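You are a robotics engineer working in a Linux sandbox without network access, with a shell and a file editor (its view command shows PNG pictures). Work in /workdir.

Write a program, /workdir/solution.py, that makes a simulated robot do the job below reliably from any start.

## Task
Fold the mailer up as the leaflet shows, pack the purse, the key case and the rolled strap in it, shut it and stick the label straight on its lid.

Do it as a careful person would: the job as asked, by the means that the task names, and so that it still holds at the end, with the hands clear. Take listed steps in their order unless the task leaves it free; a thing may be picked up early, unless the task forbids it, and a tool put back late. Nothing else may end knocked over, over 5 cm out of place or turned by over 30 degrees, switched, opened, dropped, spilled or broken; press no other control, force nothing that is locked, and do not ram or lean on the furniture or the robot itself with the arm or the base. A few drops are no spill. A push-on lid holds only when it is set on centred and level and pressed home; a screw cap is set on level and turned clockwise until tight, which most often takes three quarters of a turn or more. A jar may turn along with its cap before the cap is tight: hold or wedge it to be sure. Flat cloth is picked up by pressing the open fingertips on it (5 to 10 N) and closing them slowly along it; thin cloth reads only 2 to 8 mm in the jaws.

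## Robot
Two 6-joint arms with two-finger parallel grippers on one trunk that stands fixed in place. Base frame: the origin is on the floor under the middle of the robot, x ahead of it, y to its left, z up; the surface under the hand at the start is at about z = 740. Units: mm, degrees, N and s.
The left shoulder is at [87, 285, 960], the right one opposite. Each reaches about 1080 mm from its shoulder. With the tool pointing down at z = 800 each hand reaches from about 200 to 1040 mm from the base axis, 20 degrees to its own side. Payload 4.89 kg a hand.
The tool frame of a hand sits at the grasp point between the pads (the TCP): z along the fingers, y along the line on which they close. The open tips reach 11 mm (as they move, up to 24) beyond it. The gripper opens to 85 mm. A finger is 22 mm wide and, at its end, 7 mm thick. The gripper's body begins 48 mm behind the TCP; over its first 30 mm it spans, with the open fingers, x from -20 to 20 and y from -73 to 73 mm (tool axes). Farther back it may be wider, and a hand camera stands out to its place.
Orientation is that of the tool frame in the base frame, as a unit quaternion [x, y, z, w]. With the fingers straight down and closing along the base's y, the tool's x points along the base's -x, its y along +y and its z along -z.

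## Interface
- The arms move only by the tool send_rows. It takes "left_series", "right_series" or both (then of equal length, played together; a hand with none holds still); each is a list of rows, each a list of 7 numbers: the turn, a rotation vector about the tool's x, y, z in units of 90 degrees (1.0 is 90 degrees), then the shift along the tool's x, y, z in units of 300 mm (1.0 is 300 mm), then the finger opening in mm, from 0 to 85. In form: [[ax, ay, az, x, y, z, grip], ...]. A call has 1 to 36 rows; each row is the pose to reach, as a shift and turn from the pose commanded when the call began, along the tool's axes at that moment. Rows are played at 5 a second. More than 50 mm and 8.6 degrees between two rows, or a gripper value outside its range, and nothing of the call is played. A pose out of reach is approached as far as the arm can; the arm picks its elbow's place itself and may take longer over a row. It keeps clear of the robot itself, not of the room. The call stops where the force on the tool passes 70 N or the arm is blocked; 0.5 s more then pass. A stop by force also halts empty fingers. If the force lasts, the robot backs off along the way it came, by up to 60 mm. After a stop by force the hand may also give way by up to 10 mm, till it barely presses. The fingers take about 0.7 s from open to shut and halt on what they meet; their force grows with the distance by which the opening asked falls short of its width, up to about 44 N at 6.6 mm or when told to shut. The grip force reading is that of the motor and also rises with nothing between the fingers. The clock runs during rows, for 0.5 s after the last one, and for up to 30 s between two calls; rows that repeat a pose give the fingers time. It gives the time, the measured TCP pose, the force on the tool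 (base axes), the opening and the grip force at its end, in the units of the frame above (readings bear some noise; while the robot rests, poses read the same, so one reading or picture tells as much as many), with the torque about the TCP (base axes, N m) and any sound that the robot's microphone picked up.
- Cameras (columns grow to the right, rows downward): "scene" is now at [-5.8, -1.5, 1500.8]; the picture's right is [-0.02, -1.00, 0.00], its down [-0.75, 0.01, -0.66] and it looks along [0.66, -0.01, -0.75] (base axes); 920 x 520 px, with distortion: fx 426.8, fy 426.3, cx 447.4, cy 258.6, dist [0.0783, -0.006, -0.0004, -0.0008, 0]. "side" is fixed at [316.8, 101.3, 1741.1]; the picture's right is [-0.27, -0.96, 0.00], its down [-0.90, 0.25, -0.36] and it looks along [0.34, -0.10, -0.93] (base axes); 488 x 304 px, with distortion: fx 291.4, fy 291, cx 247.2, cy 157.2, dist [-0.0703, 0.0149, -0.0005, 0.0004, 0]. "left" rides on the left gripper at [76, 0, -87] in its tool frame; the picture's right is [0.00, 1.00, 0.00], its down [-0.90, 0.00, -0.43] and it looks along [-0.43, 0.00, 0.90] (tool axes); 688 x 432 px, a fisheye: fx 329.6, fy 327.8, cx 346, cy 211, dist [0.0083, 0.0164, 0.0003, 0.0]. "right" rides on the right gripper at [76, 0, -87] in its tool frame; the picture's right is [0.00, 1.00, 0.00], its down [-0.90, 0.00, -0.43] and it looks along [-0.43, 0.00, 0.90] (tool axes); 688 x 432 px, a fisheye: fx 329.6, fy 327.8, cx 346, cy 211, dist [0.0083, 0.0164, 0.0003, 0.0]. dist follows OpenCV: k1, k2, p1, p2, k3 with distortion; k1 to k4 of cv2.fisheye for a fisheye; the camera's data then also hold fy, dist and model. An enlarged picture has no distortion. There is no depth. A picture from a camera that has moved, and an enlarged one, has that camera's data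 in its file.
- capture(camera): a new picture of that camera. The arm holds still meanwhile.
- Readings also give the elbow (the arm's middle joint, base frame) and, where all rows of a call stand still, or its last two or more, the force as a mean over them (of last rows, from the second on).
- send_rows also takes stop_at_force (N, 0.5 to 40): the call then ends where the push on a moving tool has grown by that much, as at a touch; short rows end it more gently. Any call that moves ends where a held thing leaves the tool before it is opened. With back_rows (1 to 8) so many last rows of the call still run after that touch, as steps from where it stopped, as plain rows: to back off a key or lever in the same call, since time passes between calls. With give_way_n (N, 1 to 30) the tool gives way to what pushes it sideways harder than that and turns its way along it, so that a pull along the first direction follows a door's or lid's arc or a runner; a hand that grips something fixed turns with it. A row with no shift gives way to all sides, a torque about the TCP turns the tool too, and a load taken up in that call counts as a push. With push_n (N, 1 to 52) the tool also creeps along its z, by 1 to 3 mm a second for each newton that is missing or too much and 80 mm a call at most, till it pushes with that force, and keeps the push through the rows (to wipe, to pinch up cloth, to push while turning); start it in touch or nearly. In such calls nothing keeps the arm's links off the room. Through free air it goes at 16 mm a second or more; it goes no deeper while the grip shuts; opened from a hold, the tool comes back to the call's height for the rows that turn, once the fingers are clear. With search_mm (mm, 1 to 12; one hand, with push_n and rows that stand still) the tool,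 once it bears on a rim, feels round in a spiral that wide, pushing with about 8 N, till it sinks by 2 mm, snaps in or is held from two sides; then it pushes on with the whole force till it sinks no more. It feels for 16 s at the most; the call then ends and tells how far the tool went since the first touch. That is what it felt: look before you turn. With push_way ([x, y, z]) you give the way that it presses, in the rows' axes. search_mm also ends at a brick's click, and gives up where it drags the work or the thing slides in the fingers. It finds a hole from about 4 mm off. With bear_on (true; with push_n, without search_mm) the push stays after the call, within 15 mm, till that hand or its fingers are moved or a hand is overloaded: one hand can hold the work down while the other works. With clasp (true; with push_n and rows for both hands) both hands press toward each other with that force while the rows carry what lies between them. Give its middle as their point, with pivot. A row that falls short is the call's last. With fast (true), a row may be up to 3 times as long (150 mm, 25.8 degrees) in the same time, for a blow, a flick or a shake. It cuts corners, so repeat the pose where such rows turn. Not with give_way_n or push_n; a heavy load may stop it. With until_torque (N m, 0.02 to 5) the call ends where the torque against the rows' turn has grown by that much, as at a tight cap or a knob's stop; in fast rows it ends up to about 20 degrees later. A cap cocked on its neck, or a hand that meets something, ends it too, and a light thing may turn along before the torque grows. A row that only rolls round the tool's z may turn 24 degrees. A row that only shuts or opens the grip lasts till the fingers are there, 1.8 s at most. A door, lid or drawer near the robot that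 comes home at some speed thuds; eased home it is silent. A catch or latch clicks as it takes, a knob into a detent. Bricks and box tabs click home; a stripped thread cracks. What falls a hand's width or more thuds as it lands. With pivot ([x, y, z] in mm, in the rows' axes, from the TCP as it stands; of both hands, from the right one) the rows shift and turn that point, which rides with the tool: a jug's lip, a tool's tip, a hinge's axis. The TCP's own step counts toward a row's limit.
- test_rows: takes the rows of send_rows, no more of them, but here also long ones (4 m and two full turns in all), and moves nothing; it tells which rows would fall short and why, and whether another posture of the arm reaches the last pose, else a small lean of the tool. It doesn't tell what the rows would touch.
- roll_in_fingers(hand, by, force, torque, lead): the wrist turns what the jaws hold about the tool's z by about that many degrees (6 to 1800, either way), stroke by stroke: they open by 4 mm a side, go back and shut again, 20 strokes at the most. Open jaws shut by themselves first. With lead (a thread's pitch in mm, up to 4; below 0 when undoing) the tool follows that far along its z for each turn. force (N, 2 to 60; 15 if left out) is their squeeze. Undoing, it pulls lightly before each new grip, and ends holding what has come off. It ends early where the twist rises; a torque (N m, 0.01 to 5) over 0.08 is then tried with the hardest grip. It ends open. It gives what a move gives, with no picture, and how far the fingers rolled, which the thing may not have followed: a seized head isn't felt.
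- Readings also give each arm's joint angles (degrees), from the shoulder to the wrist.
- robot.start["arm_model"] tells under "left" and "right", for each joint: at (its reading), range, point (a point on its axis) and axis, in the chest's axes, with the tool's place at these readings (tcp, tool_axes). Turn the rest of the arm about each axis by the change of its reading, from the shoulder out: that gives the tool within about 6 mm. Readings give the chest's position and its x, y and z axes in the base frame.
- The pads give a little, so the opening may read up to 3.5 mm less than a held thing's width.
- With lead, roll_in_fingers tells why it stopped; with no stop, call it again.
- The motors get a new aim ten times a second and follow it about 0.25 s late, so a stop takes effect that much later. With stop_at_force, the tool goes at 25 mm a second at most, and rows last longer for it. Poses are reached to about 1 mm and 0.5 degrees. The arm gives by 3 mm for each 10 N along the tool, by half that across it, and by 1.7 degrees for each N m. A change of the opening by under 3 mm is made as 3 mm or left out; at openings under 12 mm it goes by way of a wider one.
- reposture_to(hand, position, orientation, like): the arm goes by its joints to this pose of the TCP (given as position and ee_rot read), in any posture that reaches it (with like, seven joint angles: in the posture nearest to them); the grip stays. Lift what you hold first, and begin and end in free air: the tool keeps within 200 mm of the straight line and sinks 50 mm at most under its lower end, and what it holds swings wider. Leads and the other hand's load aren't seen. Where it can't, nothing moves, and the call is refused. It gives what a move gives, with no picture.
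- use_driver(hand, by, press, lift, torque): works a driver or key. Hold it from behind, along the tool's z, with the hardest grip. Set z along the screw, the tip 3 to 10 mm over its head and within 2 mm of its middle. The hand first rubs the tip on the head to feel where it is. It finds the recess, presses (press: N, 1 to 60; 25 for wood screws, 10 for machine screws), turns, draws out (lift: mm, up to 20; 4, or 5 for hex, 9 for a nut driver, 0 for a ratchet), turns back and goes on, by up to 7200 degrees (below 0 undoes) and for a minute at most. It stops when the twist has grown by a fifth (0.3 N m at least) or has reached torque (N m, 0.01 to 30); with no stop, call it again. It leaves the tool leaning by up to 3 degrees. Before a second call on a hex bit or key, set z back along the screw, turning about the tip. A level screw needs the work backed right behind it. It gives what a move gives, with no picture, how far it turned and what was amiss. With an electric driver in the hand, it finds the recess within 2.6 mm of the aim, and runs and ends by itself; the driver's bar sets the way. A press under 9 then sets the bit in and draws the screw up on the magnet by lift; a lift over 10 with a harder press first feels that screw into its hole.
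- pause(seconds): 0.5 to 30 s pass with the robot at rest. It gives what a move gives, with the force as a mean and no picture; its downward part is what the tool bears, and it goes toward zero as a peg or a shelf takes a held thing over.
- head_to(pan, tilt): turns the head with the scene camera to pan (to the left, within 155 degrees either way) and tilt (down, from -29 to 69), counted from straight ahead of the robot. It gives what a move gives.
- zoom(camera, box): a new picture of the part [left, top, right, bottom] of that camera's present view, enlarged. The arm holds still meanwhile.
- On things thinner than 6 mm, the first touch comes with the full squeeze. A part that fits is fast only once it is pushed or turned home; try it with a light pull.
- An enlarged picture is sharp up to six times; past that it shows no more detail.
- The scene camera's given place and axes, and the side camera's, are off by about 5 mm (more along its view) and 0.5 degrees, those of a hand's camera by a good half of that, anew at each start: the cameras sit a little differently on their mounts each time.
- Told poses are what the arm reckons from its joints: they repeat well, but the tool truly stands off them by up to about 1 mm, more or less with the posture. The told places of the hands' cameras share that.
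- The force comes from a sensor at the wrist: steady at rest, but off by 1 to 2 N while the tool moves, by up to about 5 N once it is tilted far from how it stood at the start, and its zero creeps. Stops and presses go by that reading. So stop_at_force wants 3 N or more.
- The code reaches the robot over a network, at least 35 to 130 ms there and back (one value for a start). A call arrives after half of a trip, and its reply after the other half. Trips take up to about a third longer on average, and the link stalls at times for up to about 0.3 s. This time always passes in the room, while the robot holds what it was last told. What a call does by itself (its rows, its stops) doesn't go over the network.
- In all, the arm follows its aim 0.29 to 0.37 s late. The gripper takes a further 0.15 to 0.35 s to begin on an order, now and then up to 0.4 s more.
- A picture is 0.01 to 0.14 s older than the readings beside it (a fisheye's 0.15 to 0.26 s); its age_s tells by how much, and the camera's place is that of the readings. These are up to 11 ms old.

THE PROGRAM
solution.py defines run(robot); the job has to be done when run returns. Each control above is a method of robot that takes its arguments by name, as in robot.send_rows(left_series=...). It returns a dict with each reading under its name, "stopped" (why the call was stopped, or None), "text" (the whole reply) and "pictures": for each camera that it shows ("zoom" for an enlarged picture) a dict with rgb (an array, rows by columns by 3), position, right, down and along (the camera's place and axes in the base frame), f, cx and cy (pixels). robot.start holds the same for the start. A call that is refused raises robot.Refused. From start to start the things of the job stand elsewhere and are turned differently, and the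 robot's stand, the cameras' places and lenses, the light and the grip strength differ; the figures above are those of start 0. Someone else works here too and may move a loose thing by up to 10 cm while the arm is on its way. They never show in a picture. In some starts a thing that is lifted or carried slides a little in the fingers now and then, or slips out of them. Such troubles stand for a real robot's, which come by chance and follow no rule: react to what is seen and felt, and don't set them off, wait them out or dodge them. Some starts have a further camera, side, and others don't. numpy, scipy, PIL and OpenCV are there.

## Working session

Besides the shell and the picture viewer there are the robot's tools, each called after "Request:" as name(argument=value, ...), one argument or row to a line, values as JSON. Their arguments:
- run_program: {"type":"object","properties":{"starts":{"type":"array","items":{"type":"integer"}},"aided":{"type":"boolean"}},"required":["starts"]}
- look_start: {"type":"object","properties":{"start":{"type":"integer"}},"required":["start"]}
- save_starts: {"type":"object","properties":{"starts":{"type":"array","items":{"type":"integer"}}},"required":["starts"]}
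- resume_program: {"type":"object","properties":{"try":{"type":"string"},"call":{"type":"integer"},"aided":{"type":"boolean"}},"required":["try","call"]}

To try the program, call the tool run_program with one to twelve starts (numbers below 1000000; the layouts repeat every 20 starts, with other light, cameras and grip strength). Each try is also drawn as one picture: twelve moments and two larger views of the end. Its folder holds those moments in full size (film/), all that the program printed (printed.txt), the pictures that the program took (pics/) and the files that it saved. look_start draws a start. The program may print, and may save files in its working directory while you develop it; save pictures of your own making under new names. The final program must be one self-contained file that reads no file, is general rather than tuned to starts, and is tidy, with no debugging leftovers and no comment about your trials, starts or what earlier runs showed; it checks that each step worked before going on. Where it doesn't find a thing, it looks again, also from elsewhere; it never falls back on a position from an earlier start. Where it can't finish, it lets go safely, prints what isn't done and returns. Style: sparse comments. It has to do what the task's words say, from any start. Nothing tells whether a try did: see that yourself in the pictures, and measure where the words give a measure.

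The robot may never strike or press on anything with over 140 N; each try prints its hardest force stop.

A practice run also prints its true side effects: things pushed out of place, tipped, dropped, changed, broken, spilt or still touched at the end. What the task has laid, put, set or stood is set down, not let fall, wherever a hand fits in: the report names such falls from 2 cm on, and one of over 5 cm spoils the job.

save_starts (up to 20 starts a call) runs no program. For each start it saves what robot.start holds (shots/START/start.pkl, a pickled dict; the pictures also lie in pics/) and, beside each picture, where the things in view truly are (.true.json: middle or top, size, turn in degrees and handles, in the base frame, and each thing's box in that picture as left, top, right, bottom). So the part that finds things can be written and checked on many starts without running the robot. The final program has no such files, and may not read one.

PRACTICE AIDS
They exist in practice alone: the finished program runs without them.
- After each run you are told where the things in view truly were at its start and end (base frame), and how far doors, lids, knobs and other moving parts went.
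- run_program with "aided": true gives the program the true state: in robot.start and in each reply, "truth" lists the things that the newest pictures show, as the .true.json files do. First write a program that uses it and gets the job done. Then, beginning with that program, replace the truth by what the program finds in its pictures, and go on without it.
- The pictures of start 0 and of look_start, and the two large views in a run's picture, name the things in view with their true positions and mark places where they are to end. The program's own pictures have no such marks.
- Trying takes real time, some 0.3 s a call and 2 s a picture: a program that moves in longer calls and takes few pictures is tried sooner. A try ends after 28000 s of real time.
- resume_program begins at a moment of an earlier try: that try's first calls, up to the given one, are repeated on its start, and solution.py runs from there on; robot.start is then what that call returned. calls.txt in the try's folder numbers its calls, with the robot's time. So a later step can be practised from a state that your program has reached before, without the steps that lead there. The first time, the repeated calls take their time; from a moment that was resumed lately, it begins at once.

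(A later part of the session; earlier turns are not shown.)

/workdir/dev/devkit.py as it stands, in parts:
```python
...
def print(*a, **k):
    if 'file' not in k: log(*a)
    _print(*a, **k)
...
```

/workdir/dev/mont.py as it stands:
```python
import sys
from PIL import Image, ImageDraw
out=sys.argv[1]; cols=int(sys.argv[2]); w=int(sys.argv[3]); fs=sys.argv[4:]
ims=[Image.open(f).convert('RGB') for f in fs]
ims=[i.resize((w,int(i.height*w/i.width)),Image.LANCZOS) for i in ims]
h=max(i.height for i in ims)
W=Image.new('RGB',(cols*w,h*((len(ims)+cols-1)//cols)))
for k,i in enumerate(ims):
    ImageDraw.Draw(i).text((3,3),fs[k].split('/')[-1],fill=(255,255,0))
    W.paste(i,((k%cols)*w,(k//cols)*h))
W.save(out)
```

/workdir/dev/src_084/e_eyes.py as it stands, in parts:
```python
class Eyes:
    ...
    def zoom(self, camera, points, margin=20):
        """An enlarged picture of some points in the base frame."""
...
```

View /workdir/pics/m.png

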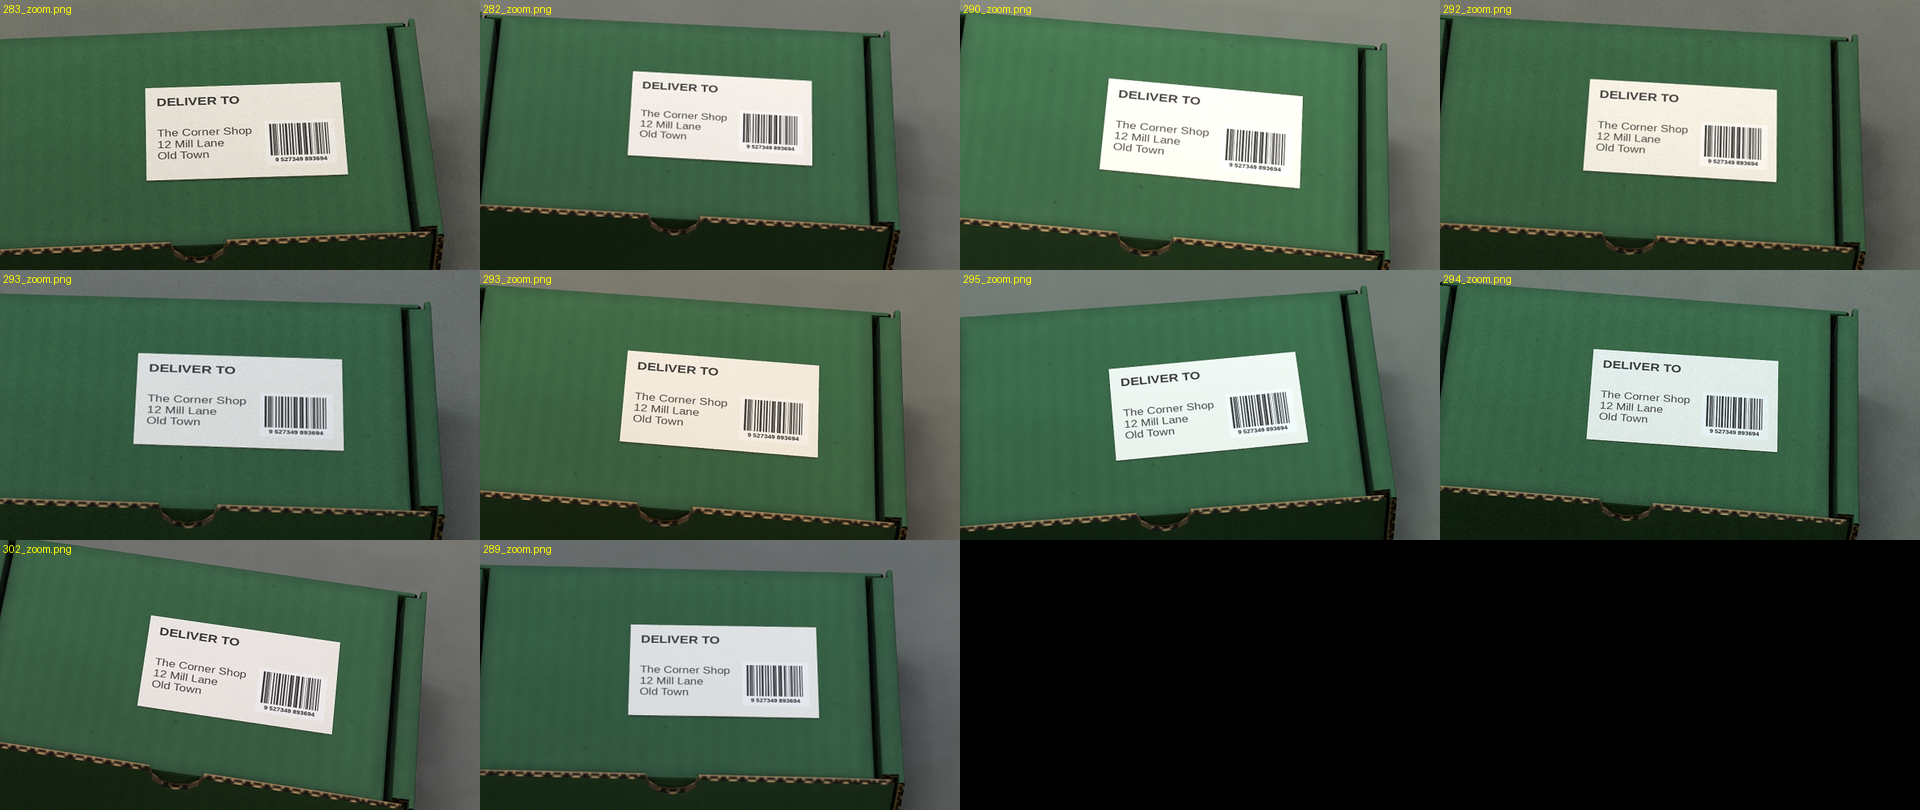

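```bash
cd /workdir && cat src/g_job.py
```

```text
# ---------------------------------------------------------------- the job

Item = namedtuple("Item", "colour outline height width opening turn spot lean tilt")
ITEMS = {
    "purse": Item("red", oblong(53.5, 46.5, 5), 17, 50, 74, 90, (-38, -17), 0, 9),
    "key case": Item("blue", oblong(70.5, 32.8, 5), 16, 72, 85, 0, (0, 33), -25, 0),
    "rolled strap": Item("tan", oblong(50, 50, 25), 20, 52, 76, None, (35, -17), 0, -9),
}
BOARD, FEEDER = 9, 75
LABEL, LABEL_SPOT = oblong(80, 46), np.array([20.0, 0, 0])
# name: colour, shape, height at which it is sought, least score
THINGS = {"board": ("wood", prism(oblong(130, 260), BOARD), BOARD, 0.25),
          "label": ("white", prism(LABEL, FEEDER), FEEDER, 0.55),
          **{name: (item.colour, prism(item.outline, BOARD + 3, BOARD + item.height), 20, 0.33)
             for name, item in ITEMS.items()}}
STILL = [(None,)] * 3
GATE = np.array([-215, -25, 90.0])  # on the way from the board to the box, clear of the lid's wing


def check(condition, complaint):
    if not condition:
        raise Trouble(complaint)


def clearance(points, blocks):
    """The least gap between points and blocks on the table, each given by its place and its half sizes."""
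    return min((np.abs((points - [*at[:2], TABLE]) @ turn(UP, at[2])) - half).max(1).min() for at, half in blocks)


class Job:
    def __init__(self, robot):
        self.robot = robot
        self.rig = Rig(robot)
        self.eyes = Eyes(self.rig)
        self.folds = {}
        self.locked = set()
        self.holder = 0
        self.edge = None
        self.places = {}
        self.skew = None

    # ------------------------------------------------------------ looking

    def in_table_frame(self, paths):
        place = self.rig.place
        self.rig.set_frame(0, 0, -90)
        try:
            self.rig.move(paths)
        finally:
            self.rig.set_frame(*place)

    def park(self):
        rig = self.rig
        rig.move({h: [([*rig.tip(h)[:2], max(rig.tip(h)[2], 240)],)] for h in HANDS})
        self.in_table_frame({h: [([s * 420, 540, 310], stance(), 0), *STILL[1:]] for s, h in HAND.items()})

    def views(self):
        """Pictures of the whole table, each taken from another place than the last."""
        yield self.eyes.capture("scene")
        for s, hand in HAND.items():
            self.in_table_frame({hand: [([s * 170, 600, 310], stance(), 85), *STILL]})
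            view = self.eyes.capture(hand)
            self.park()
            yield view

    def find(self, name, colour, shape, height, least, yaws=np.arange(-180, 0, 4)):
        for view in self.views():
            place, score = search(view, colour, shape, np.array([680, 0, 0]), (350, 620), yaws, 4, height)
            if score > least:
                return place
        raise Trouble(f"the {name} is nowhere to be seen")

    def find_all(self, names):
        self.park()
        yaws = self.rig.place[2] + np.arange(-80, 81, 4)
        self.rig.set_frame(*self.find("mailer", "green", mailer(self.folds), CARD, 0.4, yaws))
        self.look()
        self.places = {name: self.find(name, *THINGS[name]) for name in names}

    def look(self):
        """Makes the mailer's present place the frame, and measures those of its big folds that are still loose."""
        free = [name for name in ("front", "back", "left outer", "right outer", "tuck")
                if name in self.folds and name not in self.locked]
        shapes = [mailer(self.folds, free), *[mailer(self.folds, free, ["front"])] * ("front" in self.folds)]
        prior = np.r_[self.rig.place, [self.folds[name] for name in free]]
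        for _ in range(3):
            view = self.eyes.zoom("scene", np.vstack(shapes[0](prior, UP))[::10], 45)
            rough = search(view, "green", shapes[0], prior, 120, prior[2] + np.arange(-30, 31, 3), 4, CARD)[0]
            place, share = max((refine(view, "green", shapes, p) for p in (prior, rough)), key=lambda fit: fit[1])
            moved, prior = np.linalg.norm(place[:2] - prior[:2]), place
            if moved < 25:
                break
        check(share > 0.3, "the mailer doesn't look as it should")
        self.rig.set_frame(*place[:3])
        self.folds.update(zip(free, place[3:]))
        return view

    def expect(self, name, usual, least):
        """Checks that a fold has stayed, by its cut edge."""
        self.folds[name] = usual
        angle = fold_angle(self.look(), self.rig.place, self.folds, name)
        check(angle is not None and angle >= least, f"the {name} fold hasn't stayed")

    def survey(self):
        rig, eyes = self.rig, self.eyes
        self.park()
        eyes.balance("scene", eyes.capture("scene"), grid(np.r_[600:860:8], np.r_[-520:520:8], TABLE))
        place = self.find("mailer", "green", mailer({}), CARD, 0.33, np.arange(-170, -9, 3))
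        rig.set_frame(*place)
        points = np.vstack(mailer({})(place, UP))[::10]
        looks = [("scene", eyes.zoom("scene", points))]
        x, y = np.clip(placed(place, [0, 53, 0])[:2], (480, -60), (640, 60))
        for s, hand in HAND.items():
            for roll in (s, -s):
                self.in_table_frame({hand: [([-y, x, 240], stance(), 85),
                                            ([84 * roll - y, x, 230], stance(90 * roll)), *STILL]})
                looks.append((hand, eyes.zoom(hand, points, 35)))
            eyes.balance(hand, looks[-1][1], placed(place, grid(np.r_[-205:-144:6, 145:206:6], np.r_[70:260:6], 0)))
            looks[-2][1].tint = looks[-1][1].tint
            self.park()
        check(eyes.calibrate(looks, place), "the cameras don't agree on the blank's place")
        rough = table_edge(eyes.capture("scene"), np.arange(300, place[0] - 50, 1.5), np.arange(-600, 600, 5.0))[0]
        view = eyes.zoom("scene", [[rough, y, TABLE] for y in (-330, 330)], 30)
        self.edge = table_edge(view, rough + np.arange(-15, 15, 0.5), np.arange(-330, 330, 3.0))
        self.find_all(THINGS)

    # ------------------------------------------------------------ placing the mailer

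    def room(self, cloud, place):
        """Clearance between points in the mailer's frame and the things on either side."""
        board, label = self.places["board"], self.places["label"]
        feeder = np.r_[placed(label, [0, 48, 0])[:2], label[2]]
        return clearance(placed(place, cloud),
                         [(board, (65, 130, BOARD)), (board, (40, 115, 30)), (feeder, (60, 71, FEEDER + 1))])

    def spot(self, inset, way, wanted, near, skews=(0,)):
        """A place `inset` from the table's edge and close to y = `near` with room for the mailer and a hand's way."""
        x, slope = self.edge
        cloud = np.vstack([card_points(self.folds), swept(way)])
        cloud = cloud[cloud[:, 2] < FEEDER + wanted]

        def merit(option):
            skew, place = option
            return min(self.room(cloud, place), wanted) - 0.3 * abs(skew) - 0.02 * abs(place[1] - near)
        return max([(skew, np.array([x + inset + slope * y, y, skew - 90 - np.degrees(slope)]))
                    for y in np.arange(-140, 180, 4) for skew in skews], key=merit)[1]

    def square(self):
        """Slides the blank under the fingertips of both hands until its front wall overhangs the table's edge."""
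        rig = self.rig
        goal = self.spot(80.5, back_way()[:8], 20, np.clip(rig.place[1], -30, 90))
        for _ in range(7):
            shift, spin = rig.local(goal)
            if abs(shift[0]) < 7 and abs(shift[1]) < 3 and abs(spin) < 1.5:
                return
            rig.move({h: [([s * 125, 0, 95], stance(0, 0, -12), 0)] for s, h in HAND.items()})
            self.look()
            shift, spin = rig.local(goal)
            rig.move({h: [([s * 125, 0, z], stance(0, 0, -12)) for z in (70, 20, 6, 6)] for s, h in HAND.items()})
            rig.move({h: [(None,)] * 5 for h in HANDS}, push_n=10, push_way=-UP)
            n = int((np.linalg.norm(shift) + 2.3 * abs(spin)) / 12) + 2
            steps = [(shift * f, turn(UP, spin * f)) for f in 1.2 * np.r_[1:n + 1, n] / n]
            rig.move({h: [(t + Q @ rig.tip(h), Q @ rig.attitude(h)) for t, Q in steps] for h in HANDS},
                     push_n=10, push_way=-UP)
            rig.move({h: [(rig.tip(h) + UP * 10,), (rig.tip(h) + UP * 90,)] for h in HANDS})
            rig.set_frame(*goal)
            self.look()
        raise Trouble("the blank can't be squared up")

    def aside(self, s):
        return [s * 200, -80, 130], stance(), 0

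    def release(self):
        s, self.holder = self.holder, 0
        if s:
            tip = self.rig.tip(HAND[s])
            self.rig.go(HAND[s], (tip, None, 10), (tip + [0, -2, 0], None, 28), *STILL[1:], (tip + [s * 15, -4, 70],),
                        self.aside(s))

    def hold(self, s, u=45, height=22, lean=15, opening=44):
        """Pinches the front wall with one hand and leaves the other free."""
        if self.holder == s:
            return
        rig, hand = self.rig, HAND[s]
        rig.go(hand, self.aside(s))
        self.release()
        self.look()
        at = np.array([s * u, -54, height])
        rig.go(hand, (at + [s * 15, -5, 75], stance(90 * s, lean * s), opening), (at + [0, (24 - opening) / 5, 0],),
               (at, None, 10), (at, None, 0), *STILL)
        check(0.8 < rig.width(hand) < 6, "the front wall isn't between the fingers")
        self.holder = s

    def carry(self, goal):
        """Slides the mailer along by its front wall."""
        rig, s = self.rig, self.holder
        for _ in range(4):
            shift, spin = rig.local(goal)
            if abs(shift[0]) < 6 and abs(shift[1]) < 3 and abs(spin) < 2.5:
                return
            Q = turn(UP, spin)
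            slipped = rig.move({h: [(shift + Q @ rig.tip(h), Q @ rig.attitude(h)), *STILL[1:]] for h in HANDS},
                               step=20, swing=4, carrying=True)
            check(not slipped and rig.width(HAND[s]) > 0.8, "the mailer slipped from the fingers")
            rig.set_frame(*goal)
            self.look()
        raise Trouble("the mailer doesn't follow the hand")

    def make_room(self, s, way, near=None, skews=(0,)):
        """Has the other hand hold the mailer at the table's edge, where one hand can go a way."""
        self.hold(-s)
        self.carry(self.spot(26.5, way, 14, self.rig.place[1] if near is None else near, skews))

    # ------------------------------------------------------------ folding

    def crease_back(self):
        """The lid can't be picked off the table, so the floor is tipped up instead and then rocked down."""
        rig = self.rig
        self.square()
        rig.go("right", *under(floor_way(0), 95)[:2])
        rig.press("left", -20, 88, stance(-90, -10, 16), 25)
        rig.go("right", under(floor_way(0), 0)[2], *map(floor_way, np.r_[0:86:5, 88, 80:29:-10]),
               (floor_way(30)[0] + [0, -50, 0],))
        rig.lift("left", 110)
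        rig.go("left", ([-45, 35, 110], stance()),
               *[(about_back(a, np.array([-45, 22, CARD])) + UP * (3 + 9 * np.sin(np.radians(a))),)
                 for a in np.r_[56:-1:-7, 0]])
        rig.bear("left", 25)
        rig.lift("left", 70)
        rig.move({h: [self.aside(s)] for s, h in HAND.items()})
        self.folds["back"] = 35
        self.look()
        check(self.folds["back"] > 29, "the back crease hasn't taken")

    def fold_front(self):
        rig, way = self.rig, front_way()
        self.square()
        rig.go("right", *under(way[0], 70)[:2])
        rig.press("left", -45, 22, stance(0, -12), 40)
        rig.go("right", under(way[0], 0)[2], *way)
        rig.wait(10)
        rig.go("right", *way[-2:7:-2], (way[7][0] + [0, -30, 30],), ([130, -100, 130], stance(0, 20, -20)))
        rig.lift("left", 90)
        self.expect("front", 86, 76)

    def fold_back(self):
        rig, way = self.rig, back_way()
        start, R = way[0]
        rig.go("right", ([170, 0, 170], R), ([170, 100, 170],), (start + [70, 0, 50],))
        rig.press("left", -175, 0, stance(-90, -12), 35)
        rig.go("right", (start + [35, 0, 0],), *way)
        rig.wait(12)
        rig.go("right", *way[-4:17:-1], *way[15:5:-2], (way[7][0] + [90, 0, 20],), ([200, -20, 170], stance()),
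               self.aside(1))
        rig.lift("left", 110)
        self.folds["back"] = 88
        self.look()
        check(self.folds["back"] > 80, "the back wall doesn't stand")

    def fold_front_ear(self, s):
        way = front_ear_way(s)
        self.make_room(s, way)
        self.rig.go(HAND[s], *way, self.aside(s))
        self.expect(SIDE[s] + " front ear", 85, 72)

    def fold_back_ear(self, s):
        self.make_room(s, back_ear_way(s, 85), skews=(-12, -6, 0, 6, 12))
        self.rig.go(HAND[s], *back_ear_way(s, min(self.folds["back"], 88) - 2), self.aside(s))
        self.expect(SIDE[s] + " back ear", 85, 72)

    def stand_back(self, s):
        """Folding its ears leans the back wall out; it is pressed upright again by a wing."""
        self.hold(-s)
        R = stance(0, 25 * s)
        way = sweep(SIDE[s] + " wing", "back", np.r_[min(self.folds["back"], 85) - 15:88:6, 88], (s * 114, 180), R)
        out = way[0][0] + [s * 55, 0, 10]
        self.rig.go(HAND[s], ([s * 175, 20, 125], R), (out,), *way, *way[-3::-2], (out,), ([s * 175, 20, 125],),
                    self.aside(s))
        self.look()
        check(81 < self.folds["back"] < 93, "the back wall isn't upright")

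    def raise_side(self, s):
        # Where the table is near, the wrist clears its own shoulder only close to the middle.
        near = s * max(s * self.rig.place[1], 425 - self.edge[0])
        self.make_room(s, raise_way(s), near)
        self.rig.go(HAND[s], *raise_way(s), self.aside(s))
        self.folds[SIDE[s] + " outer"] = 38
        self.look()
        check(self.folds[SIDE[s] + " outer"] > 31, "the side hasn't stayed up")

    def roll_in(self, s):
        rig, hand = self.rig, HAND[s]
        self.make_room(s, roll_way(s))
        rig.go(hand, *roll_way(s))
        rig.go(hand, astride(s, 44, -3, 10, out=97), astride(s, 36, -7, 22, out=96), astride(s, 26, -12, 32),
               astride(s, 17.5, -14, 35), (None,), step=5, swing=3)
        rig.go(hand, astride(s, 13, 0, 30), astride(s, 13, 0, 24), astride(s, 9.5, 0, 24, 7), *STILL[1:],
               step=5, swing=3)
        rig.go(hand, astride(s, 9.5, 0, 53, 7), step=3)
        rig.go(hand, astride(s, 9.5, 0, 46, 7), astride(s, 9.5, 0, 46, 24), (None,), astride(s, 9.5, 0, -25, 24))
        rig.go(hand, ([s * 86, 0, 75], stance(), 0), ([s * 86, 0, 61],), (None,))
        rig.go(hand, *STILL * 10, push_n=20, push_way=-UP)
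        rig.go(hand, (rig.tip(hand) + UP * 40,), self.aside(s))
        check(rig.clicks, "the tabs haven't clicked home")
        side = [name for name in ERECT if name.startswith(SIDE[s])]
        self.folds.update(dict.fromkeys(["front", *side], 90))
        self.locked.update(["front", *side])
        self.look()
        rig.clicks = 0
< truncated lines 312-373 >
...ces[name]

        def pose(rise):
            shift, yaw = rig.local(place)
            spin = 0 if item.turn is None else wrap(yaw + item.turn, 180)
            return shift + UP * (self.resting_height(place) + depth + rise), turn(UP, spin) @ stance(0, 0, item.lean)

        for _ in range(3):
            rig.go("left", (*pose(85), item.opening), *STILL[1:])
            before, (place, share) = place, self.sight(item, place, self.resting_height(place))
            check(share > 0.4, f"the {name} isn't where it was")
            if np.linalg.norm(place[:2] - before[:2]) < 12:
                break
        rig.go("left", pose(55), pose(25))
        check(not rig.go("left", pose(0), stop_at_force=8), f"the fingers came down on the {name}")
        rig.go("left", (None, None, item.width - 9), *STILL)
        check(abs(rig.width("left") - item.width + 2) < 6, f"the {name} isn't between the fingers")

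    def bring(self, name, *waypoints, **options):
        stopped = self.rig.go("left", *waypoints, carrying=True, **options) or ""
        check("held thing" not in stopped and self.rig.width("left") > ITEMS[name].width - 8,
              f"the {name} slipped from the fingers")

    def put_in(self, name):
        rig, item = self.rig, ITEMS[name]
        R, depth = stance(0, 0, item.lean), 6 - 0.04 * item.lean
        over = np.array([item.spot[0] * 0.7, -14, 90])
        rig.go("left", (GATE + UP * 55, R))
        self.grasp(name, depth)
        home, grasp = rig.tip("left"), rig.attitude("left")
        self.bring(name, (home + UP * 30,), ([*home[:2], 90],), (GATE, R), (over,), *STILL[1:])
        held, share = self.sight(item, np.r_[placed(rig.place, over)[:2], 0], over[2] - depth, 45)
        slide = rig.local(held)[0] - over
        slide *= [0, share > 0.3 and abs(slide[1]) > 6, 0]
        # Tilting about the outer edge sets that edge down first and keeps the hand off the side wall.
        T = turn([0, 1, 0], item.tilt)
        edge = np.array([item.spot[0] + np.sign(item.tilt) * (item.width / 2 - 4), item.spot[1], CARD])
        to = edge + T @ ([*item.spot, depth + CARD] - edge) - [0, max(slide[1], -5), 0]
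        if share > 0.3 and -8 < slide[1] < 18:
            self.bring(name, ([over[0], min(to[1], -10), 85], T @ R), (to + [-to[0] * 0.15, 0, 30],), (to + UP * 6,),
                       (to - UP * 4,), stop_at_force=4)
        if rig.tip("left")[2] > to[2] + 22:
            self.bring(name, (over, R), (GATE,), ([*home[:2], 90], grasp), (home - grasp @ R.T @ slide + UP * 30,))
            raise Trouble(f"the {name} sits askew in the fingers")
        rig.go("left", (rig.tip("left") + UP, None, rig.width("left") + 6), *STILL, (to + T @ UP * 30,),
               (over + [0, 0, 20], R), (None, None, 85), *STILL[1:])
        self.places[name], share = self.sight(item, np.r_[placed(rig.place, [*item.spot, 0])[:2], 0], CARD)
        rig.go("left", (GATE + UP * 15,))
        within = (np.abs(rig.local(self.places[name])[0][:2]) < (75, 50)).all()
        check(share > 0.25 and within, f"the {name} isn't to be seen in the box")

    def pack(self, wanted):
        """An item that leaves no room for the fingers round the wanted one goes in ahead of it."""
        while wanted in self.places:
            name = wanted
            if self.resting_height(self.places[wanted]) == BOARD:
                waiting = [n for n in ITEMS if n in self.places]
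                name = max(waiting, key=lambda n: min(self.jaw_room(n, self.places[n]), 3))
            if not self.lies_packed(name):
                self.free(name)
            if not self.lies_packed(name):
                self.put_in(name)
            self.look()
            del self.places[name]

    # ------------------------------------------------------------ shutting

    def hold_packed(self, s):
        self.hold(s, u=28, height=28, lean=20, opening=30)

    def fold_tuck(self):
        rig = self.rig
        self.hold_packed(-1)
        self.look()
        now = self.folds.get("tuck", 0)
        rig.go("right", (*on_tuck(now, 75), 40), on_tuck(now), (None, None, 10), (None, None, 0), *STILL)
        check(0.8 < rig.width("right") < 6, "the tuck flap isn't between the fingers")
        rig.go("right", *map(on_tuck, np.r_[np.linspace(now, 92, 14), np.linspace(85, 50, 6)]), (None, None, 24),
               *STILL[1:], on_tuck(50, 70))
        rig.go("right", ([200, 0, 200], stance(), 0))
        self.expect("tuck", 42, 33)

    def fold_wing(self, s):
        rig, way = self.rig, wing_way(s)
        self.hold_packed(-s)
        self.look()
        start, R = way[0]
        rig.go(HAND[s], ([s * 190, 0, 150], R, 0), (start + [s * 55, 15, 10],), (start + [0, 10, 0],), *way)
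        rig.wait(4)
        rig.go(HAND[s], *way[-3:5:-2], (way[6][0] + [s * 50, 0, 20],), self.aside(s))
        self.expect(SIDE[s] + " wing", 95, 90)

    def reopen(self):
        """The tuck curls only against a lid that resists, so a half shut lid is pushed back by the tuck's edge."""
        rig = self.rig
        way = [(on_panel("tuck", {**ERECT, "lid": a, "tuck": 44}, 0, 262) + [0, -11, -18],)
               for a in np.r_[self.folds["lid"]:-34:-6, -25:26:10]]
        rig.go("right", ([200, -95, 200], stance(0, 15), 0), ([0, -95, 200],))
        rig.press("left", -92, 0, stance(0, -30), 20, LID_TOP + 2)
        rig.go("right", (way[0][0] - [0, 10, 0],), *way, ([0, -60, 220],), ([200, -80, 220],), self.aside(1))
        rig.go("left", (rig.tip("left") + [-15, 0, 25],), self.aside(-1))
        self.folds["lid"] = 0
        self.locked -= {"back", "tuck"}

    def shut(self):
        rig = self.rig
        self.release()
        if 12 < self.folds.get("lid", 0) < 66:
            self.reopen()
        self.look()
        way, R = shut_way(), stance(-90, -32, 38)
        stop = touching("back", ERECT, (0, 90), R)
        rig.move({"right": [([60, -40, 240], stance(90, 0, 10), 40), (way[0][0] + [0, 8, 25], way[0][1])],
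                  "left": [([-190, 20, 130], None, 0), ([-170, 120, 110], R), (stop + [-25, 22, 15],),
                           (stop + [0, 5, 0],), (stop + [0, -4, 0],)]})
        rig.go("right", *way, step=10)
        rig.go("right", on_lid(76, -15, 64, 40), on_lid(82, -8, 66, 40), step=4)
        rig.go("right", on_lid(82, -10, 68, 64), *STILL[1:], on_lid(90, -14, 72, 64), on_lid(95, -14, 72, 64), step=4)
        rig.wait(10)
        tip = rig.tip("right")
        rig.move({"right": [(tip + UP * 8,), ([0, -50, 100],), ([0, -50, 230],), ([200, -80, 230], stance()),
                            self.aside(1), *STILL[1:]],
                  "left": [(stop + [-25, 22, 15],), ([-170, 120, 130],), self.aside(-1)]})
        self.folds.update({"back": 90, "lid": 90, "tuck": 92, "left wing": 92, "right wing": 92})
        self.locked.update(["back", "tuck"])
        self.look()
        lid = lid_angle(self.eyes.zoom("right", placed(rig.place, [[0, 0, 70]]), 110), rig.place, self.folds)
        if lid < 75:
            self.folds.update(lid=lid, tuck=44)
            raise Trouble("the lid hasn't stayed down")

    # ------------------------------------------------------------ labelling

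    def take_label(self):
        """Pinches the edge that overhangs the feeder and peels it up. Gives the skew of the fingers on it."""
        rig, shape = self.rig, prism(LABEL, FEEDER)
        rough = self.find("label", *THINGS["label"])
        place, share = refine(self.eyes.zoom("scene", placed(rough, [[0, 0, FEEDER]]), 70), "white", [shape], rough)
        check(share > 0.6, "the label isn't clear to see")
        rig.set_frame(*place)
        at, up = np.array([0, -9, FEEDER - 3.0]), [0, 23, FEEDER] + turn([1, 0, 0], -32) @ [0, -33, 0]
        rig.go("right", ([0, -20, 160], stance(90, 0, -40), 30))
        for skew in (0, -12, 12, -24, 24, -36, 36):
            R = level(32, skew)
            way = [(at - R[:, 2] * 30, R), (at - R[:, 2] * 12,), (at,), (None,)]
            rows = rig.series("right", rig.rows("right", [*way, (up,), (up + [0, -5, 25],)], 150, 25))
            if "fall short" not in self.robot.test_rows(right_series=rows)["text"]:
                break
        else:
            raise Trouble("the label is out of reach")
        rig.go("right", *way)
        rig.go("right", (at + UP * 6, None, 10), *STILL[1:], step=4)
        rig.go("right", (at + UP * 7, None, 0), *STILL)
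        rig.go("right", (up,), (up + [0, -5, 25],), (up + [0, -5, 40],), step=6)
        return skew

    def sight_label(self, camera, shape, height):
        """The label's shift and turn from its spot on the lid."""
        rig = self.rig
        spot = np.r_[placed(rig.place, LABEL_SPOT)[:2], rig.place[2]]
        view = self.eyes.zoom(camera, placed(spot, [[0, 0, height]]), 70)
        rough = search(view, "white", shape, spot, 30, spot[2] + np.arange(-30, 31, 3), 1.5, height)[0]
        place, share = refine(view, "white", [shape], rough, (5, 3, 2))
        shift, spin = rig.local(place)
        return shift - LABEL_SPOT, spin, share

    def lay_label(self):
        """Its glue clings to the lower finger, so the left hand holds the far part down while the right lets go."""
        rig = self.rig
        self.park()
        self.look()
        box = rig.place
        if self.skew is None:
            try:
                self.skew = self.take_label()
            finally:
                rig.set_frame(*box)
        far, slope = LABEL_SPOT + [0, 23, LID_TOP], turn([1, 0, 0], -30)
        touch, hold = far + slope @ [0, -33, 0], far + [0, -18, 3]
        rig.move({"right": [(touch + UP * 60, level(30, self.skew)), (touch + UP * 12,), *STILL[1:]],
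                  "left": [([-100, 80, 150], stance(0, 0, 30), 44), (hold + [0, 35, 45],)]})
        rim = (np.c_[LABEL, 0 * LABEL[:, 0]] - [0, 23, 0]) @ slope.T + [0, 23, LID_TOP + 12]
        for _ in range(3):
            shift, spin, share = self.sight_label("left", lambda place, eye: [placed(place, rim)], LID_TOP + 23)
            if share < 0.25:
                self.skew = None
                raise Trouble("the label isn't in the fingers")
            Q = turn(UP, -spin)
            touch = LABEL_SPOT + Q @ (touch - LABEL_SPOT - shift)
            rig.go("right", (touch + UP * 12, Q @ rig.attitude("right")), *STILL[1:])
            if abs(spin) < 1 and np.linalg.norm(shift) < 2:
                break
        low = touch + [0, -2, -7]
        rig.go("right", (touch,), (low,), (None,), step=2)
        rig.go("left", (hold + UP * 14,), (hold + UP * 3,), (None,))
        rig.bear("left", 10)
        rig.go("right", (low + [0, -2.5, 4.3], None, 10), *STILL)
        rig.go("right", (rig.tip("right") + [0, -24, 3],), step=3)
        rig.go("right", ([30, -40, 110],), ([170, -40, 150], stance(90, 10), 0))
        rig.lift("left", 110)
        self.places = {}
        share = self.sight_label("scene", prism(LABEL, LID_TOP), LID_TOP)[2]
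        check(share > 0.27, "the label hasn't stayed on the lid")

    def smooth_label(self):
        rig, u = self.rig, LABEL_SPOT[0]
        for v in (0, -15):
            rig.go("left", ([u, v, 75], stance(), 44), ([u, v, LID_TOP + 3],), (None,))
            rig.bear("left", 10, 4)
            rig.lift("left", 75)
        rig.go("left", ([-90, 0, 90], stance(-90, -20), 0), ([-90, 0, 65],), (None,))
        rig.bear("left", 18)
        for v in (15, 0, -15):
            rig.go("right", ([u - 32, v, 80], stance(0, 12)), ([u - 32, v, LID_TOP + 3],), (None,))
            rig.go("right", *[(None,)] * 4, ([u + 32, v, LID_TOP + 3],), step=8, push_n=8, push_way=-UP)
            rig.lift("right", 80)
        rig.go("right", self.aside(1))
        rig.lift("left", 130)
        self.park()
        self.look()
        shift, spin, share = self.sight_label("scene", prism(LABEL, LID_TOP), LID_TOP)
        check(share > 0.7 and abs(spin) < 5 and np.linalg.norm(shift) < 15, "the label isn't flat and straight")

    # ------------------------------------------------------------ the whole

    def steps(self):
        return [("survey the table", self.survey),
                ("crease the back", self.crease_back),
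                ("fold up the front wall", self.fold_front),
                ("fold up the back wall", self.fold_back),
                ("fold in the right front ear", self.fold_front_ear, 1),
                ("fold in the right back ear", self.fold_back_ear, 1),
                ("fold in the left front ear", self.fold_front_ear, -1),
                ("fold in the left back ear", self.fold_back_ear, -1),
                ("stand the back wall upright", self.stand_back, -1),
                ("raise the left side", self.raise_side, -1),
                ("raise the right side", self.raise_side, 1),
                ("roll in the right side", self.roll_in, 1),
                ("roll in the left side", self.roll_in, -1),
                ("move the box back from the edge", self.set_back),
                *[(f"pack the {name}", self.pack, name) for name in ITEMS],
                ("fold the tuck flap", self.fold_tuck),
                ("fold the right wing", self.fold_wing, 1),
                ("fold the left wing", self.fold_wing, -1),
                ("shut the lid", self.shut),
                ("lay the label on the lid", self.lay_label),
                ("rub the label down", self.smooth_label)]

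    def withdraw(self):
        """Sets down or lets go of what the hands hold, and takes them clear."""
        rig, self.holder = self.rig, 0
        for hand in HANDS:
            rig.resync(hand)
            width = rig.width(hand)
            if width > rig.grip[hand] + 3 and width > 15:
                rig.go(hand, ([*rig.tip(hand)[:2], 4],), stop_at_force=4, carrying=True)
            if width > rig.grip[hand] + 0.8:
                rig.go(hand, (None, None, min(85, max(24, width + 8))), *STILL)
        try:
            rig.move({h: [(rig.tip(h) - rig.attitude(h)[:, 2] * 70,)] for h in HANDS})
            self.park()
        except Trouble:
            for s, hand in HAND.items():
                rig.unwind(hand, [540, -s * 420, TABLE + 330])

    def attempt(self, name, step, *args):
        """Tries a step a few times, finding everything anew after each failure."""
        for again in range(6 if step == self.pack else 4):
            try:
                if again and self.edge:
                    self.find_all(self.places)
                step(*args)
                return True
            except Exception as trouble:
                print(f"Trying to {name}: {trouble}")
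            try:
                self.withdraw()
            except Exception as trouble:
                print(f"Taking the hands clear: {trouble}")
        return False


def run(robot):
    job = Job(robot)
    steps = job.steps()
    for n, step in enumerate(steps):
        if not job.attempt(*step):
            print("Not done:", ", ".join(name for name, *_ in steps[n:]))
            return
    print("The mailer is folded, packed, shut and labelled.")
```

```bash
cd /workdir && sed -n 165,232p runs/085_start284007/calls.txt | cut -c1-200; ls runs/085_start284007/pics/*zoom.png | sed -n 30,60p
```

```text
165 391.1 s zoom
166 392.3 s send_rows
167 394.0 s send_rows
168 396.1 s send_rows
169 400.7 s send_rows
170 400.8 s zoom
171 405.5 s send_rows
172 408.2 s send_rows
173 408.4 s zoom
174 410.5 s send_rows
175 410.6 s zoom
176 413.0 s send_rows
177 413.1 s zoom
178 418.9 s send_rows
179 418.9 s zoom
180 425.1 s send_rows
181 431.4 s send_rows
182 435.1 s send_rows
183 435.2 s zoom
184 436.1 s zoom
185 442.6 s send_rows
186 447.2 s pause
187 450.8 s send_rows
188 450.9 s zoom
189 453.2 s send_rows
190 457.9 s send_rows
191 457.9 s zoom
192 463.8 s send_rows
193 463.8 s zoom
194 470.4 s send_rows
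195 474.9 s pause
196 478.4 s send_rows
197 478.4 s zoom
198 484.5 s send_rows
199 484.5 s zoom
200 490.5 s send_rows
201 496.8 s send_rows
202 498.3 s send_rows
203 501.6 s send_rows
204 512.2 s pause
205 517.4 s send_rows
206 517.5 s zoom
207 518.4 s zoom
208 520.1 s send_rows
209 522.4 s send_rows
210 522.4 s zoom
211 523.1 s capture
212 523.4 s zoom
213 527.6 s send_rows
214 527.7 s test_rows
215 529.6 s send_rows
216 531.1 s send_rows
217 533.2 s send_rows
218 536.1 s send_rows
219 539.4 s send_rows
220 539.4 s zoom
221 540.9 s send_rows
222 541.0 s zoom
223 542.4 s send_rows
224 545.4 s send_rows
225 546.9 s send_rows
226 548.9 s send_rows
227 550.4 s send_rows
228 552.9 s send_rows
229 556.0 s send_rows
230 557.5 s send_rows
231 557.6 s zoom
232 559.6 s send_rows
runs/085_start284007/pics/153_zoom.png
runs/085_start284007/pics/155_zoom.png
runs/085_start284007/pics/160_zoom.png
runs/085_start284007/pics/161_zoom.png
runs/085_start284007/pics/169_zoom.png
runs/085_start284007/pics/174_zoom.png
runs/085_start284007/pics/178_zoom.png
runs/085_start284007/pics/180_zoom.png
runs/085_start284007/pics/183_zoom.png
runs/085_start284007/pics/188_zoom.png
runs/085_start284007/pics/192_zoom.png
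runs/085_start284007/pics/194_zoom.png
runs/085_start284007/pics/197_zoom.png
runs/085_start284007/pics/202_zoom.png
runs/085_start284007/pics/206_zoom.png
runs/085_start284007/pics/208_zoom.png
runs/085_start284007/pics/210_zoom.png
runs/085_start284007/pics/212_zoom.png
runs/085_start284007/pics/217_zoom.png
runs/085_start284007/pics/218_zoom.png
runs/085_start284007/pics/222_zoom.png
runs/085_start284007/pics/226_zoom.png
runs/085_start284007/pics/228_zoom.png
runs/085_start284007/pics/232_zoom.png
runs/085_start284007/pics/235_zoom.png
runs/085_start284007/pics/243_zoom.png
runs/085_start284007/pics/244_zoom.png
runs/085_start284007/pics/247_zoom.png
runs/085_start284007/pics/249_zoom.png
runs/085_start284007/pics/257_zoom.png
runs/085_start284007/pics/259_zoom.png
```

```bash
cd /workdir && sed -n 308,378p src/g_job.py
```

```text
        self.folds.update(dict.fromkeys(["front", *side], 90))
        self.locked.update(["front", *side])
        self.look()
        rig.clicks = 0

    def set_back(self):
        self.hold(self.holder or 1)
        self.carry(self.spot(max(70, 500 - self.edge[0]), wing_way(-1) + wing_way(1), 45, 10))
        self.release()
        self.find_all(self.places)

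    # ------------------------------------------------------------ packing

    def resting_height(self, place):
        board = self.places["board"]
        if (np.abs(np.r_[place[:2] - board[:2], 0] @ turn(UP, board[2]))[:2] < (65, 130)).all():
            return BOARD
        return CARD if (np.abs(self.rig.local(place)[0][:2]) < (85, 53)).all() else 0

    def sight(self, item, place, rest, span=110):
        """An item's place as the left hand sees it near where it is expected, and the share of it that fits."""
        shape = prism(item.outline, rest + 2.5, rest + item.height)
        view = self.eyes.zoom("left", placed(place, [[0, 0, rest]]), max(span, 60))
        rough = search(view, item.colour, shape, place, span, np.arange(-180, 0, 6), 2.5, rest + 10)[0]
        return refine(view, item.colour, [shape], rough, (5, 4, 3))

    def lies_packed(self, name):
        shift, yaw = self.rig.local(self.places[name])
        return (np.abs(ITEMS[name].outline @ turn(UP, yaw)[:2, :2].T + shift[:2]) < (88, 56)).all()

    def jaw_room(self, name, place):
        """Clearance between the other things and an item with the open fingers round it."""
        item = ITEMS[name]
        yaw = self.rig.place[2] if item.turn is None else place[2] + item.turn
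        span = np.vstack([oblong(item.opening + 26, 30) @ turn(UP, yaw - place[2])[:2, :2].T, item.outline])
        blocks = [(self.places[n], (*ITEMS[n].outline.max(0), 20)) for n in ITEMS if n != name and n in self.places]
        blocks += [(self.rig.place, (120, 80, 60))]
        blocks += [(self.places["board"], (65, 130, BOARD))] * (self.resting_height(place) == 0)
        return clearance(placed(place, np.c_[span, 0 * span[:, 0]]), blocks)

    def drag(self, name, goal, R, height):
        """Slides an item under the shut fingertips."""
        rig = self.rig
        at = rig.local(self.places[name])[0]
        rig.go("left", (GATE + UP * 55, stance(), 0), (at + UP * 110, R), (at + UP * height,))
        rig.go("left", (at + UP * 10,), stop_at_force=3)
        rig.go("left", *STILL, ([*goal[:2], rig.tip("left")[2]],), (None,), step=6, push_n=4, push_way=-UP)
        rig.lift("left", 110)
        self.find_all(self.places)

    def free(self, name):
        """Deals with a fallen item that leans on the box's wall, or lies on the table with no room for the fingers."""
        rig, place = self.rig, self.places[name]
        at, now = rig.local(place)[0], self.jaw_room(name, place)
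        if self.resting_height(place) == CARD:
            rig.go("right", self.aside(1))
            rig.press("right", 92, 0, stance(90, 30), 15, LID_TOP + 2)
            self.drag(name, np.multiply(ITEMS[name].spot, 0.7), stance(-90, -10, -15), 85)
        elif self.resting_height(place) == 0 and now < 3:
            for shift in sorted(grid(*[np.r_[-96:97:8]] * 2, 0).reshape(-1, 3), key=np.linalg.norm):
                if self.jaw_room(name, place + shift) > 12 and self.jaw_room(name, place + shift / 2) > now - 4:
                    return self.drag(name, rig.local(place + shift)[0], stance(*np.sign(at[0]) * np.r_[90, 15]), 45)

    def grasp(self, name, depth):
        """Takes an item with the left fingertips at `depth` over its underside."""
        rig, item, place = self.rig, ITEMS[name], self.places[name]

        def pose(rise):
            shift, yaw = rig.local(place)
            spin = 0 if item.turn is None else wrap(yaw + item.turn, 180)
            return shift + UP * (self.resting_height(place) + depth + rise), turn(UP, spin) @ stance(0, 0, item.lean)
```

```bash
cd /workdir && cd runs/085_start284007/pics && python3 ../../../dev/mont.py /workdir/pics/m.png 4 480 169_zoom.png 174_zoom.png 178_zoom.png 180_zoom.png 183_zoom.png 188_zoom.png 192_zoom.png 194_zoom.png 197_zoom.png 202_zoom.png 206_zoom.png 208_zoom.png 210_zoom.png 212_zoom.png 222_zoom.png 235_zoom.png
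```

```text
(no output)
```

View /workdir/pics/m.png

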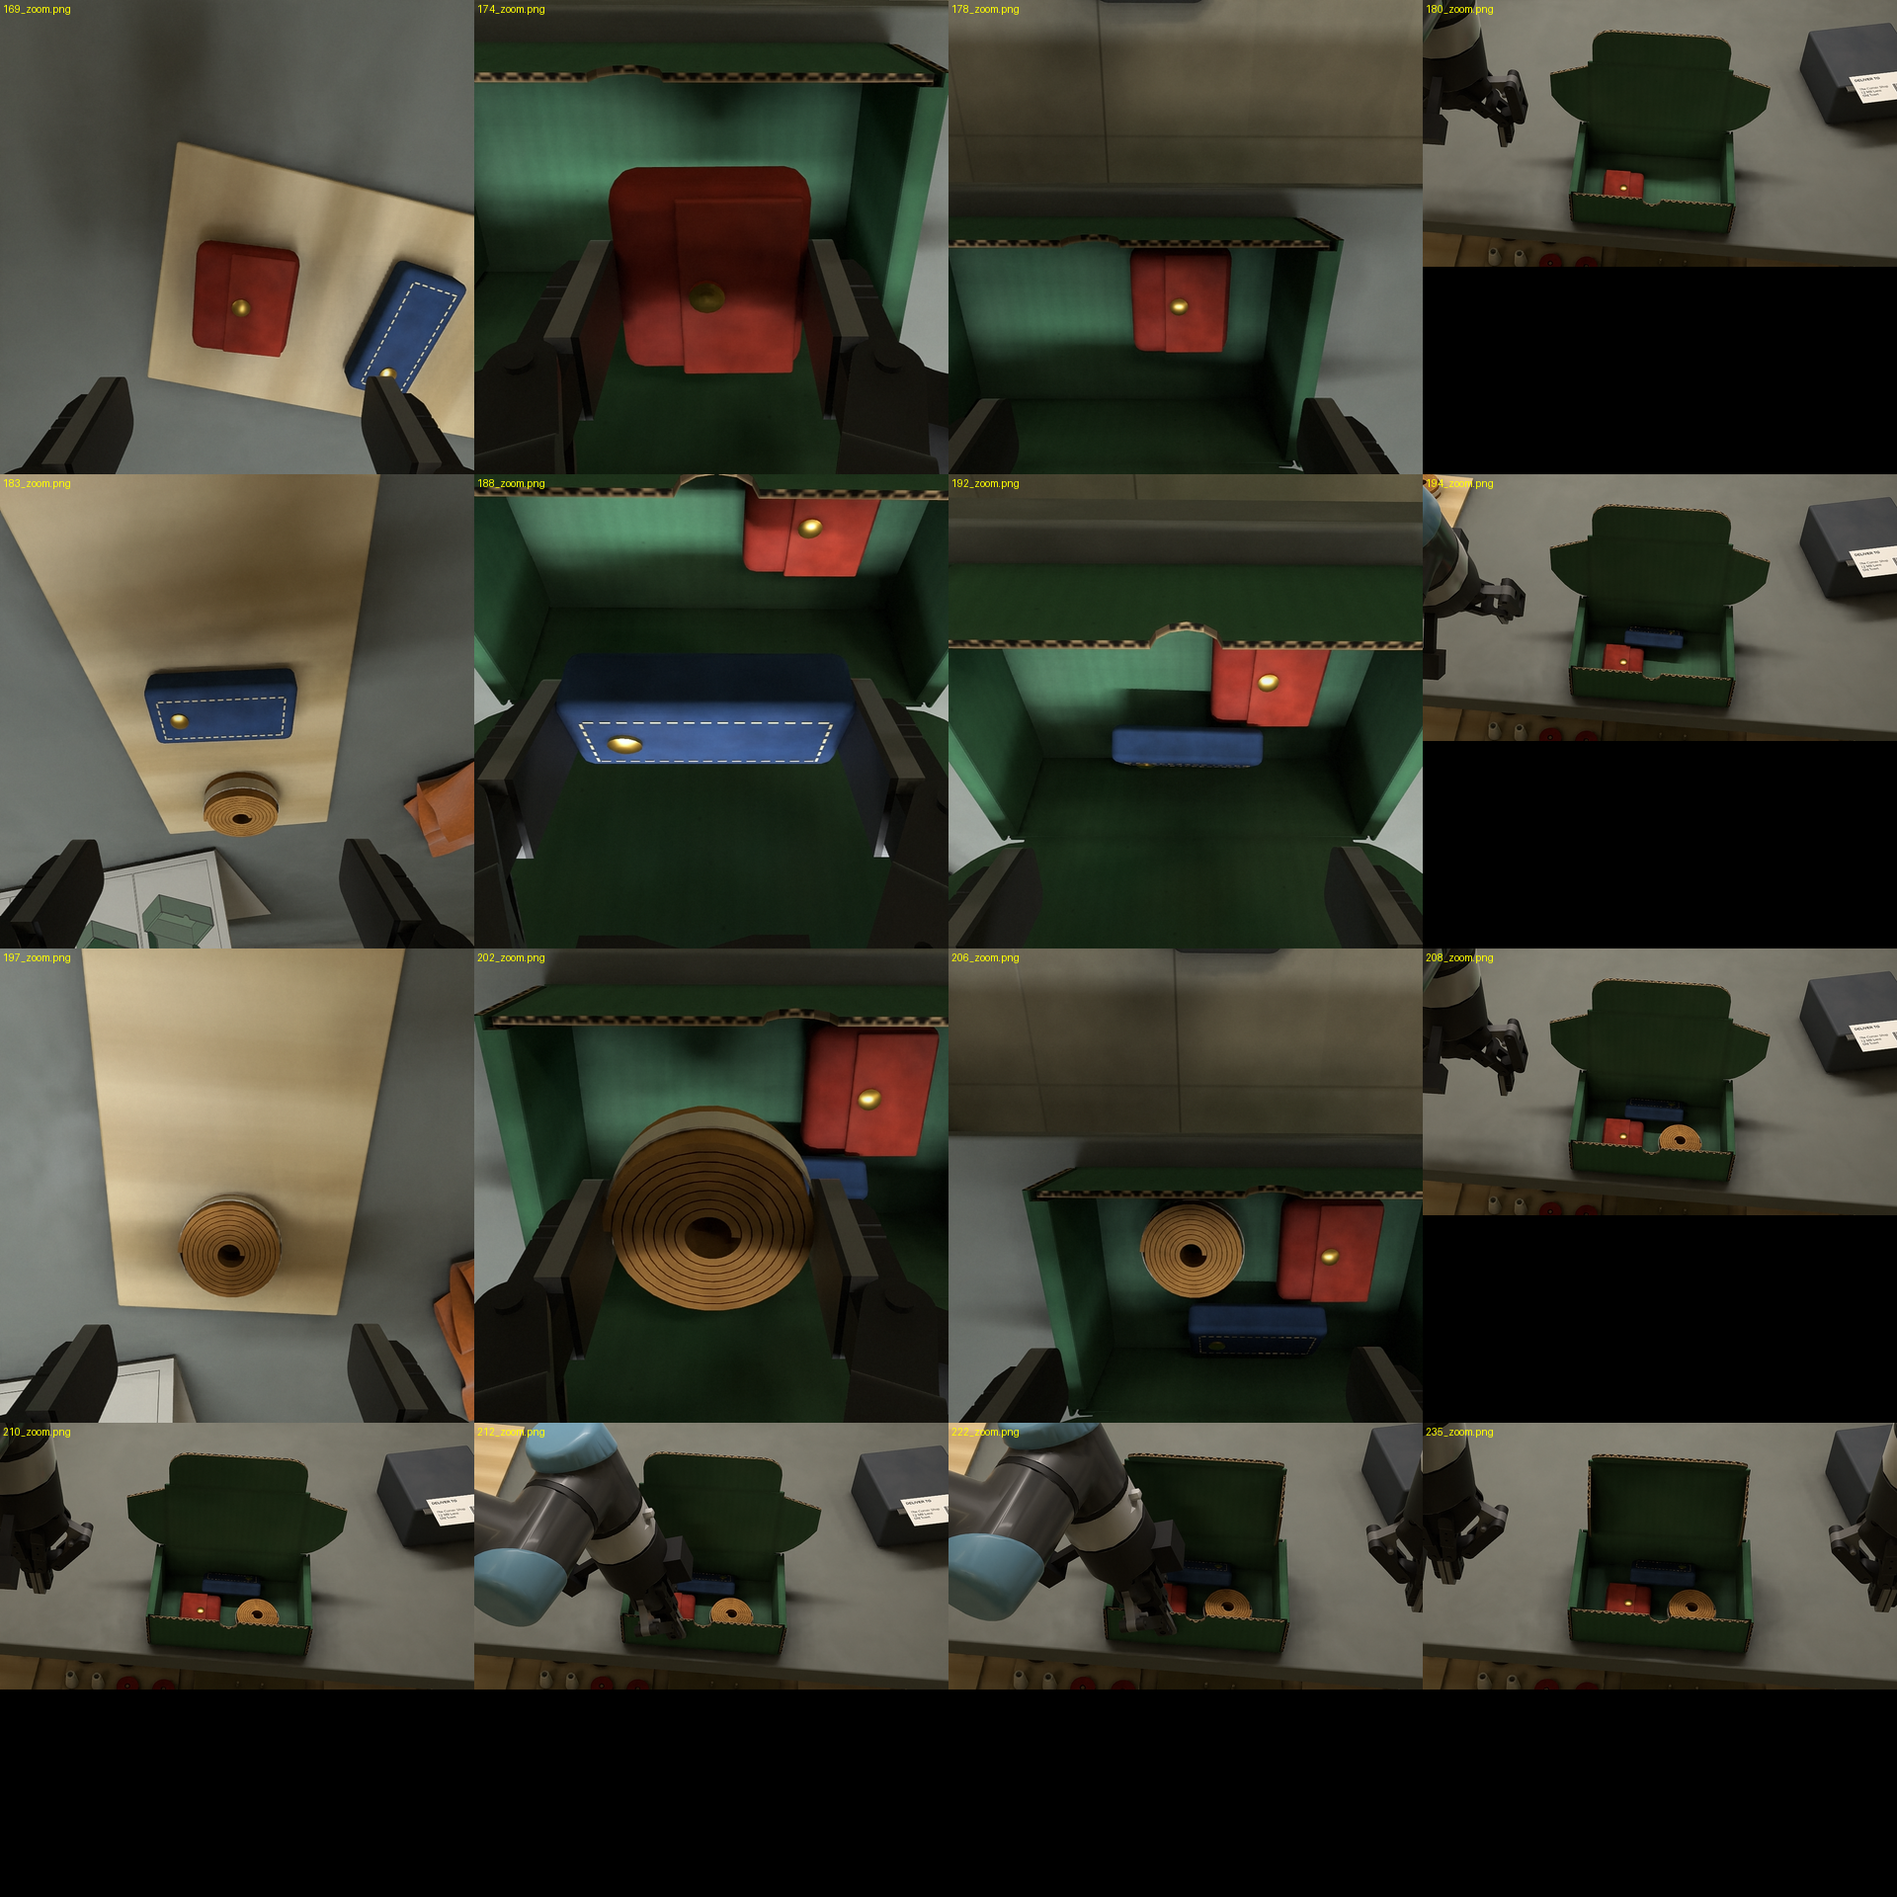

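```bash
cd /workdir && cat dev/sum.py | head -30; cat > dev/keypics.py <<'E'
import sys,glob,json,os
import numpy as np, cv2
# the zoom pictures of the left hand in which blue dominates
for d in sorted(glob.glob(f'runs/{sys.argv[1]}_*')):
    best=[]
    for f in sorted(glob.glob(d+'/pics/*zoom.png')):
        im=cv2.imread(f).astype(int)
        if im.shape[0]!=im.shape[1]: continue
        b=((im[...,0]>im[...,2]+40)&(im[...,0]>im[...,1]+20)).mean()
        best.append((b,f))
    print(max(best)[1])
E
python3 dev/mont.py pics/m.png 5 380 $(python3 dev/keypics.py 085)
```

```text
import sys,glob,re
for d in sorted(glob.glob(f'/workdir/runs/{sys.argv[1]}_*')):
    T=open(d+'/log.txt').read(); L=T.split('\n'); E=[[abs(float(x)) for x in m.split()] for m in re.findall(r'err\[([^\]]*)\]','\n'.join(L[3:]))]
    print('##',d.split('/')[-1],'err',[max(c) for c in zip(*E)],'share',min(re.findall(r'look.* sh([\d.]+)',T) or ['-']),'|',' '.join(re.findall(r"angle .* (\w+)",T)))
    step=''
    for i,l in enumerate(L):
        if l.startswith('=='): step=l
        if re.search('TROUBLE|GAVE|DONE|thud|Trying|Taking|limit|blocked'+('|'+sys.argv[2] if len(sys.argv)>2 else ''),l): print(' ',step[3:5],re.sub(r' +',' ',l)[:200])
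```

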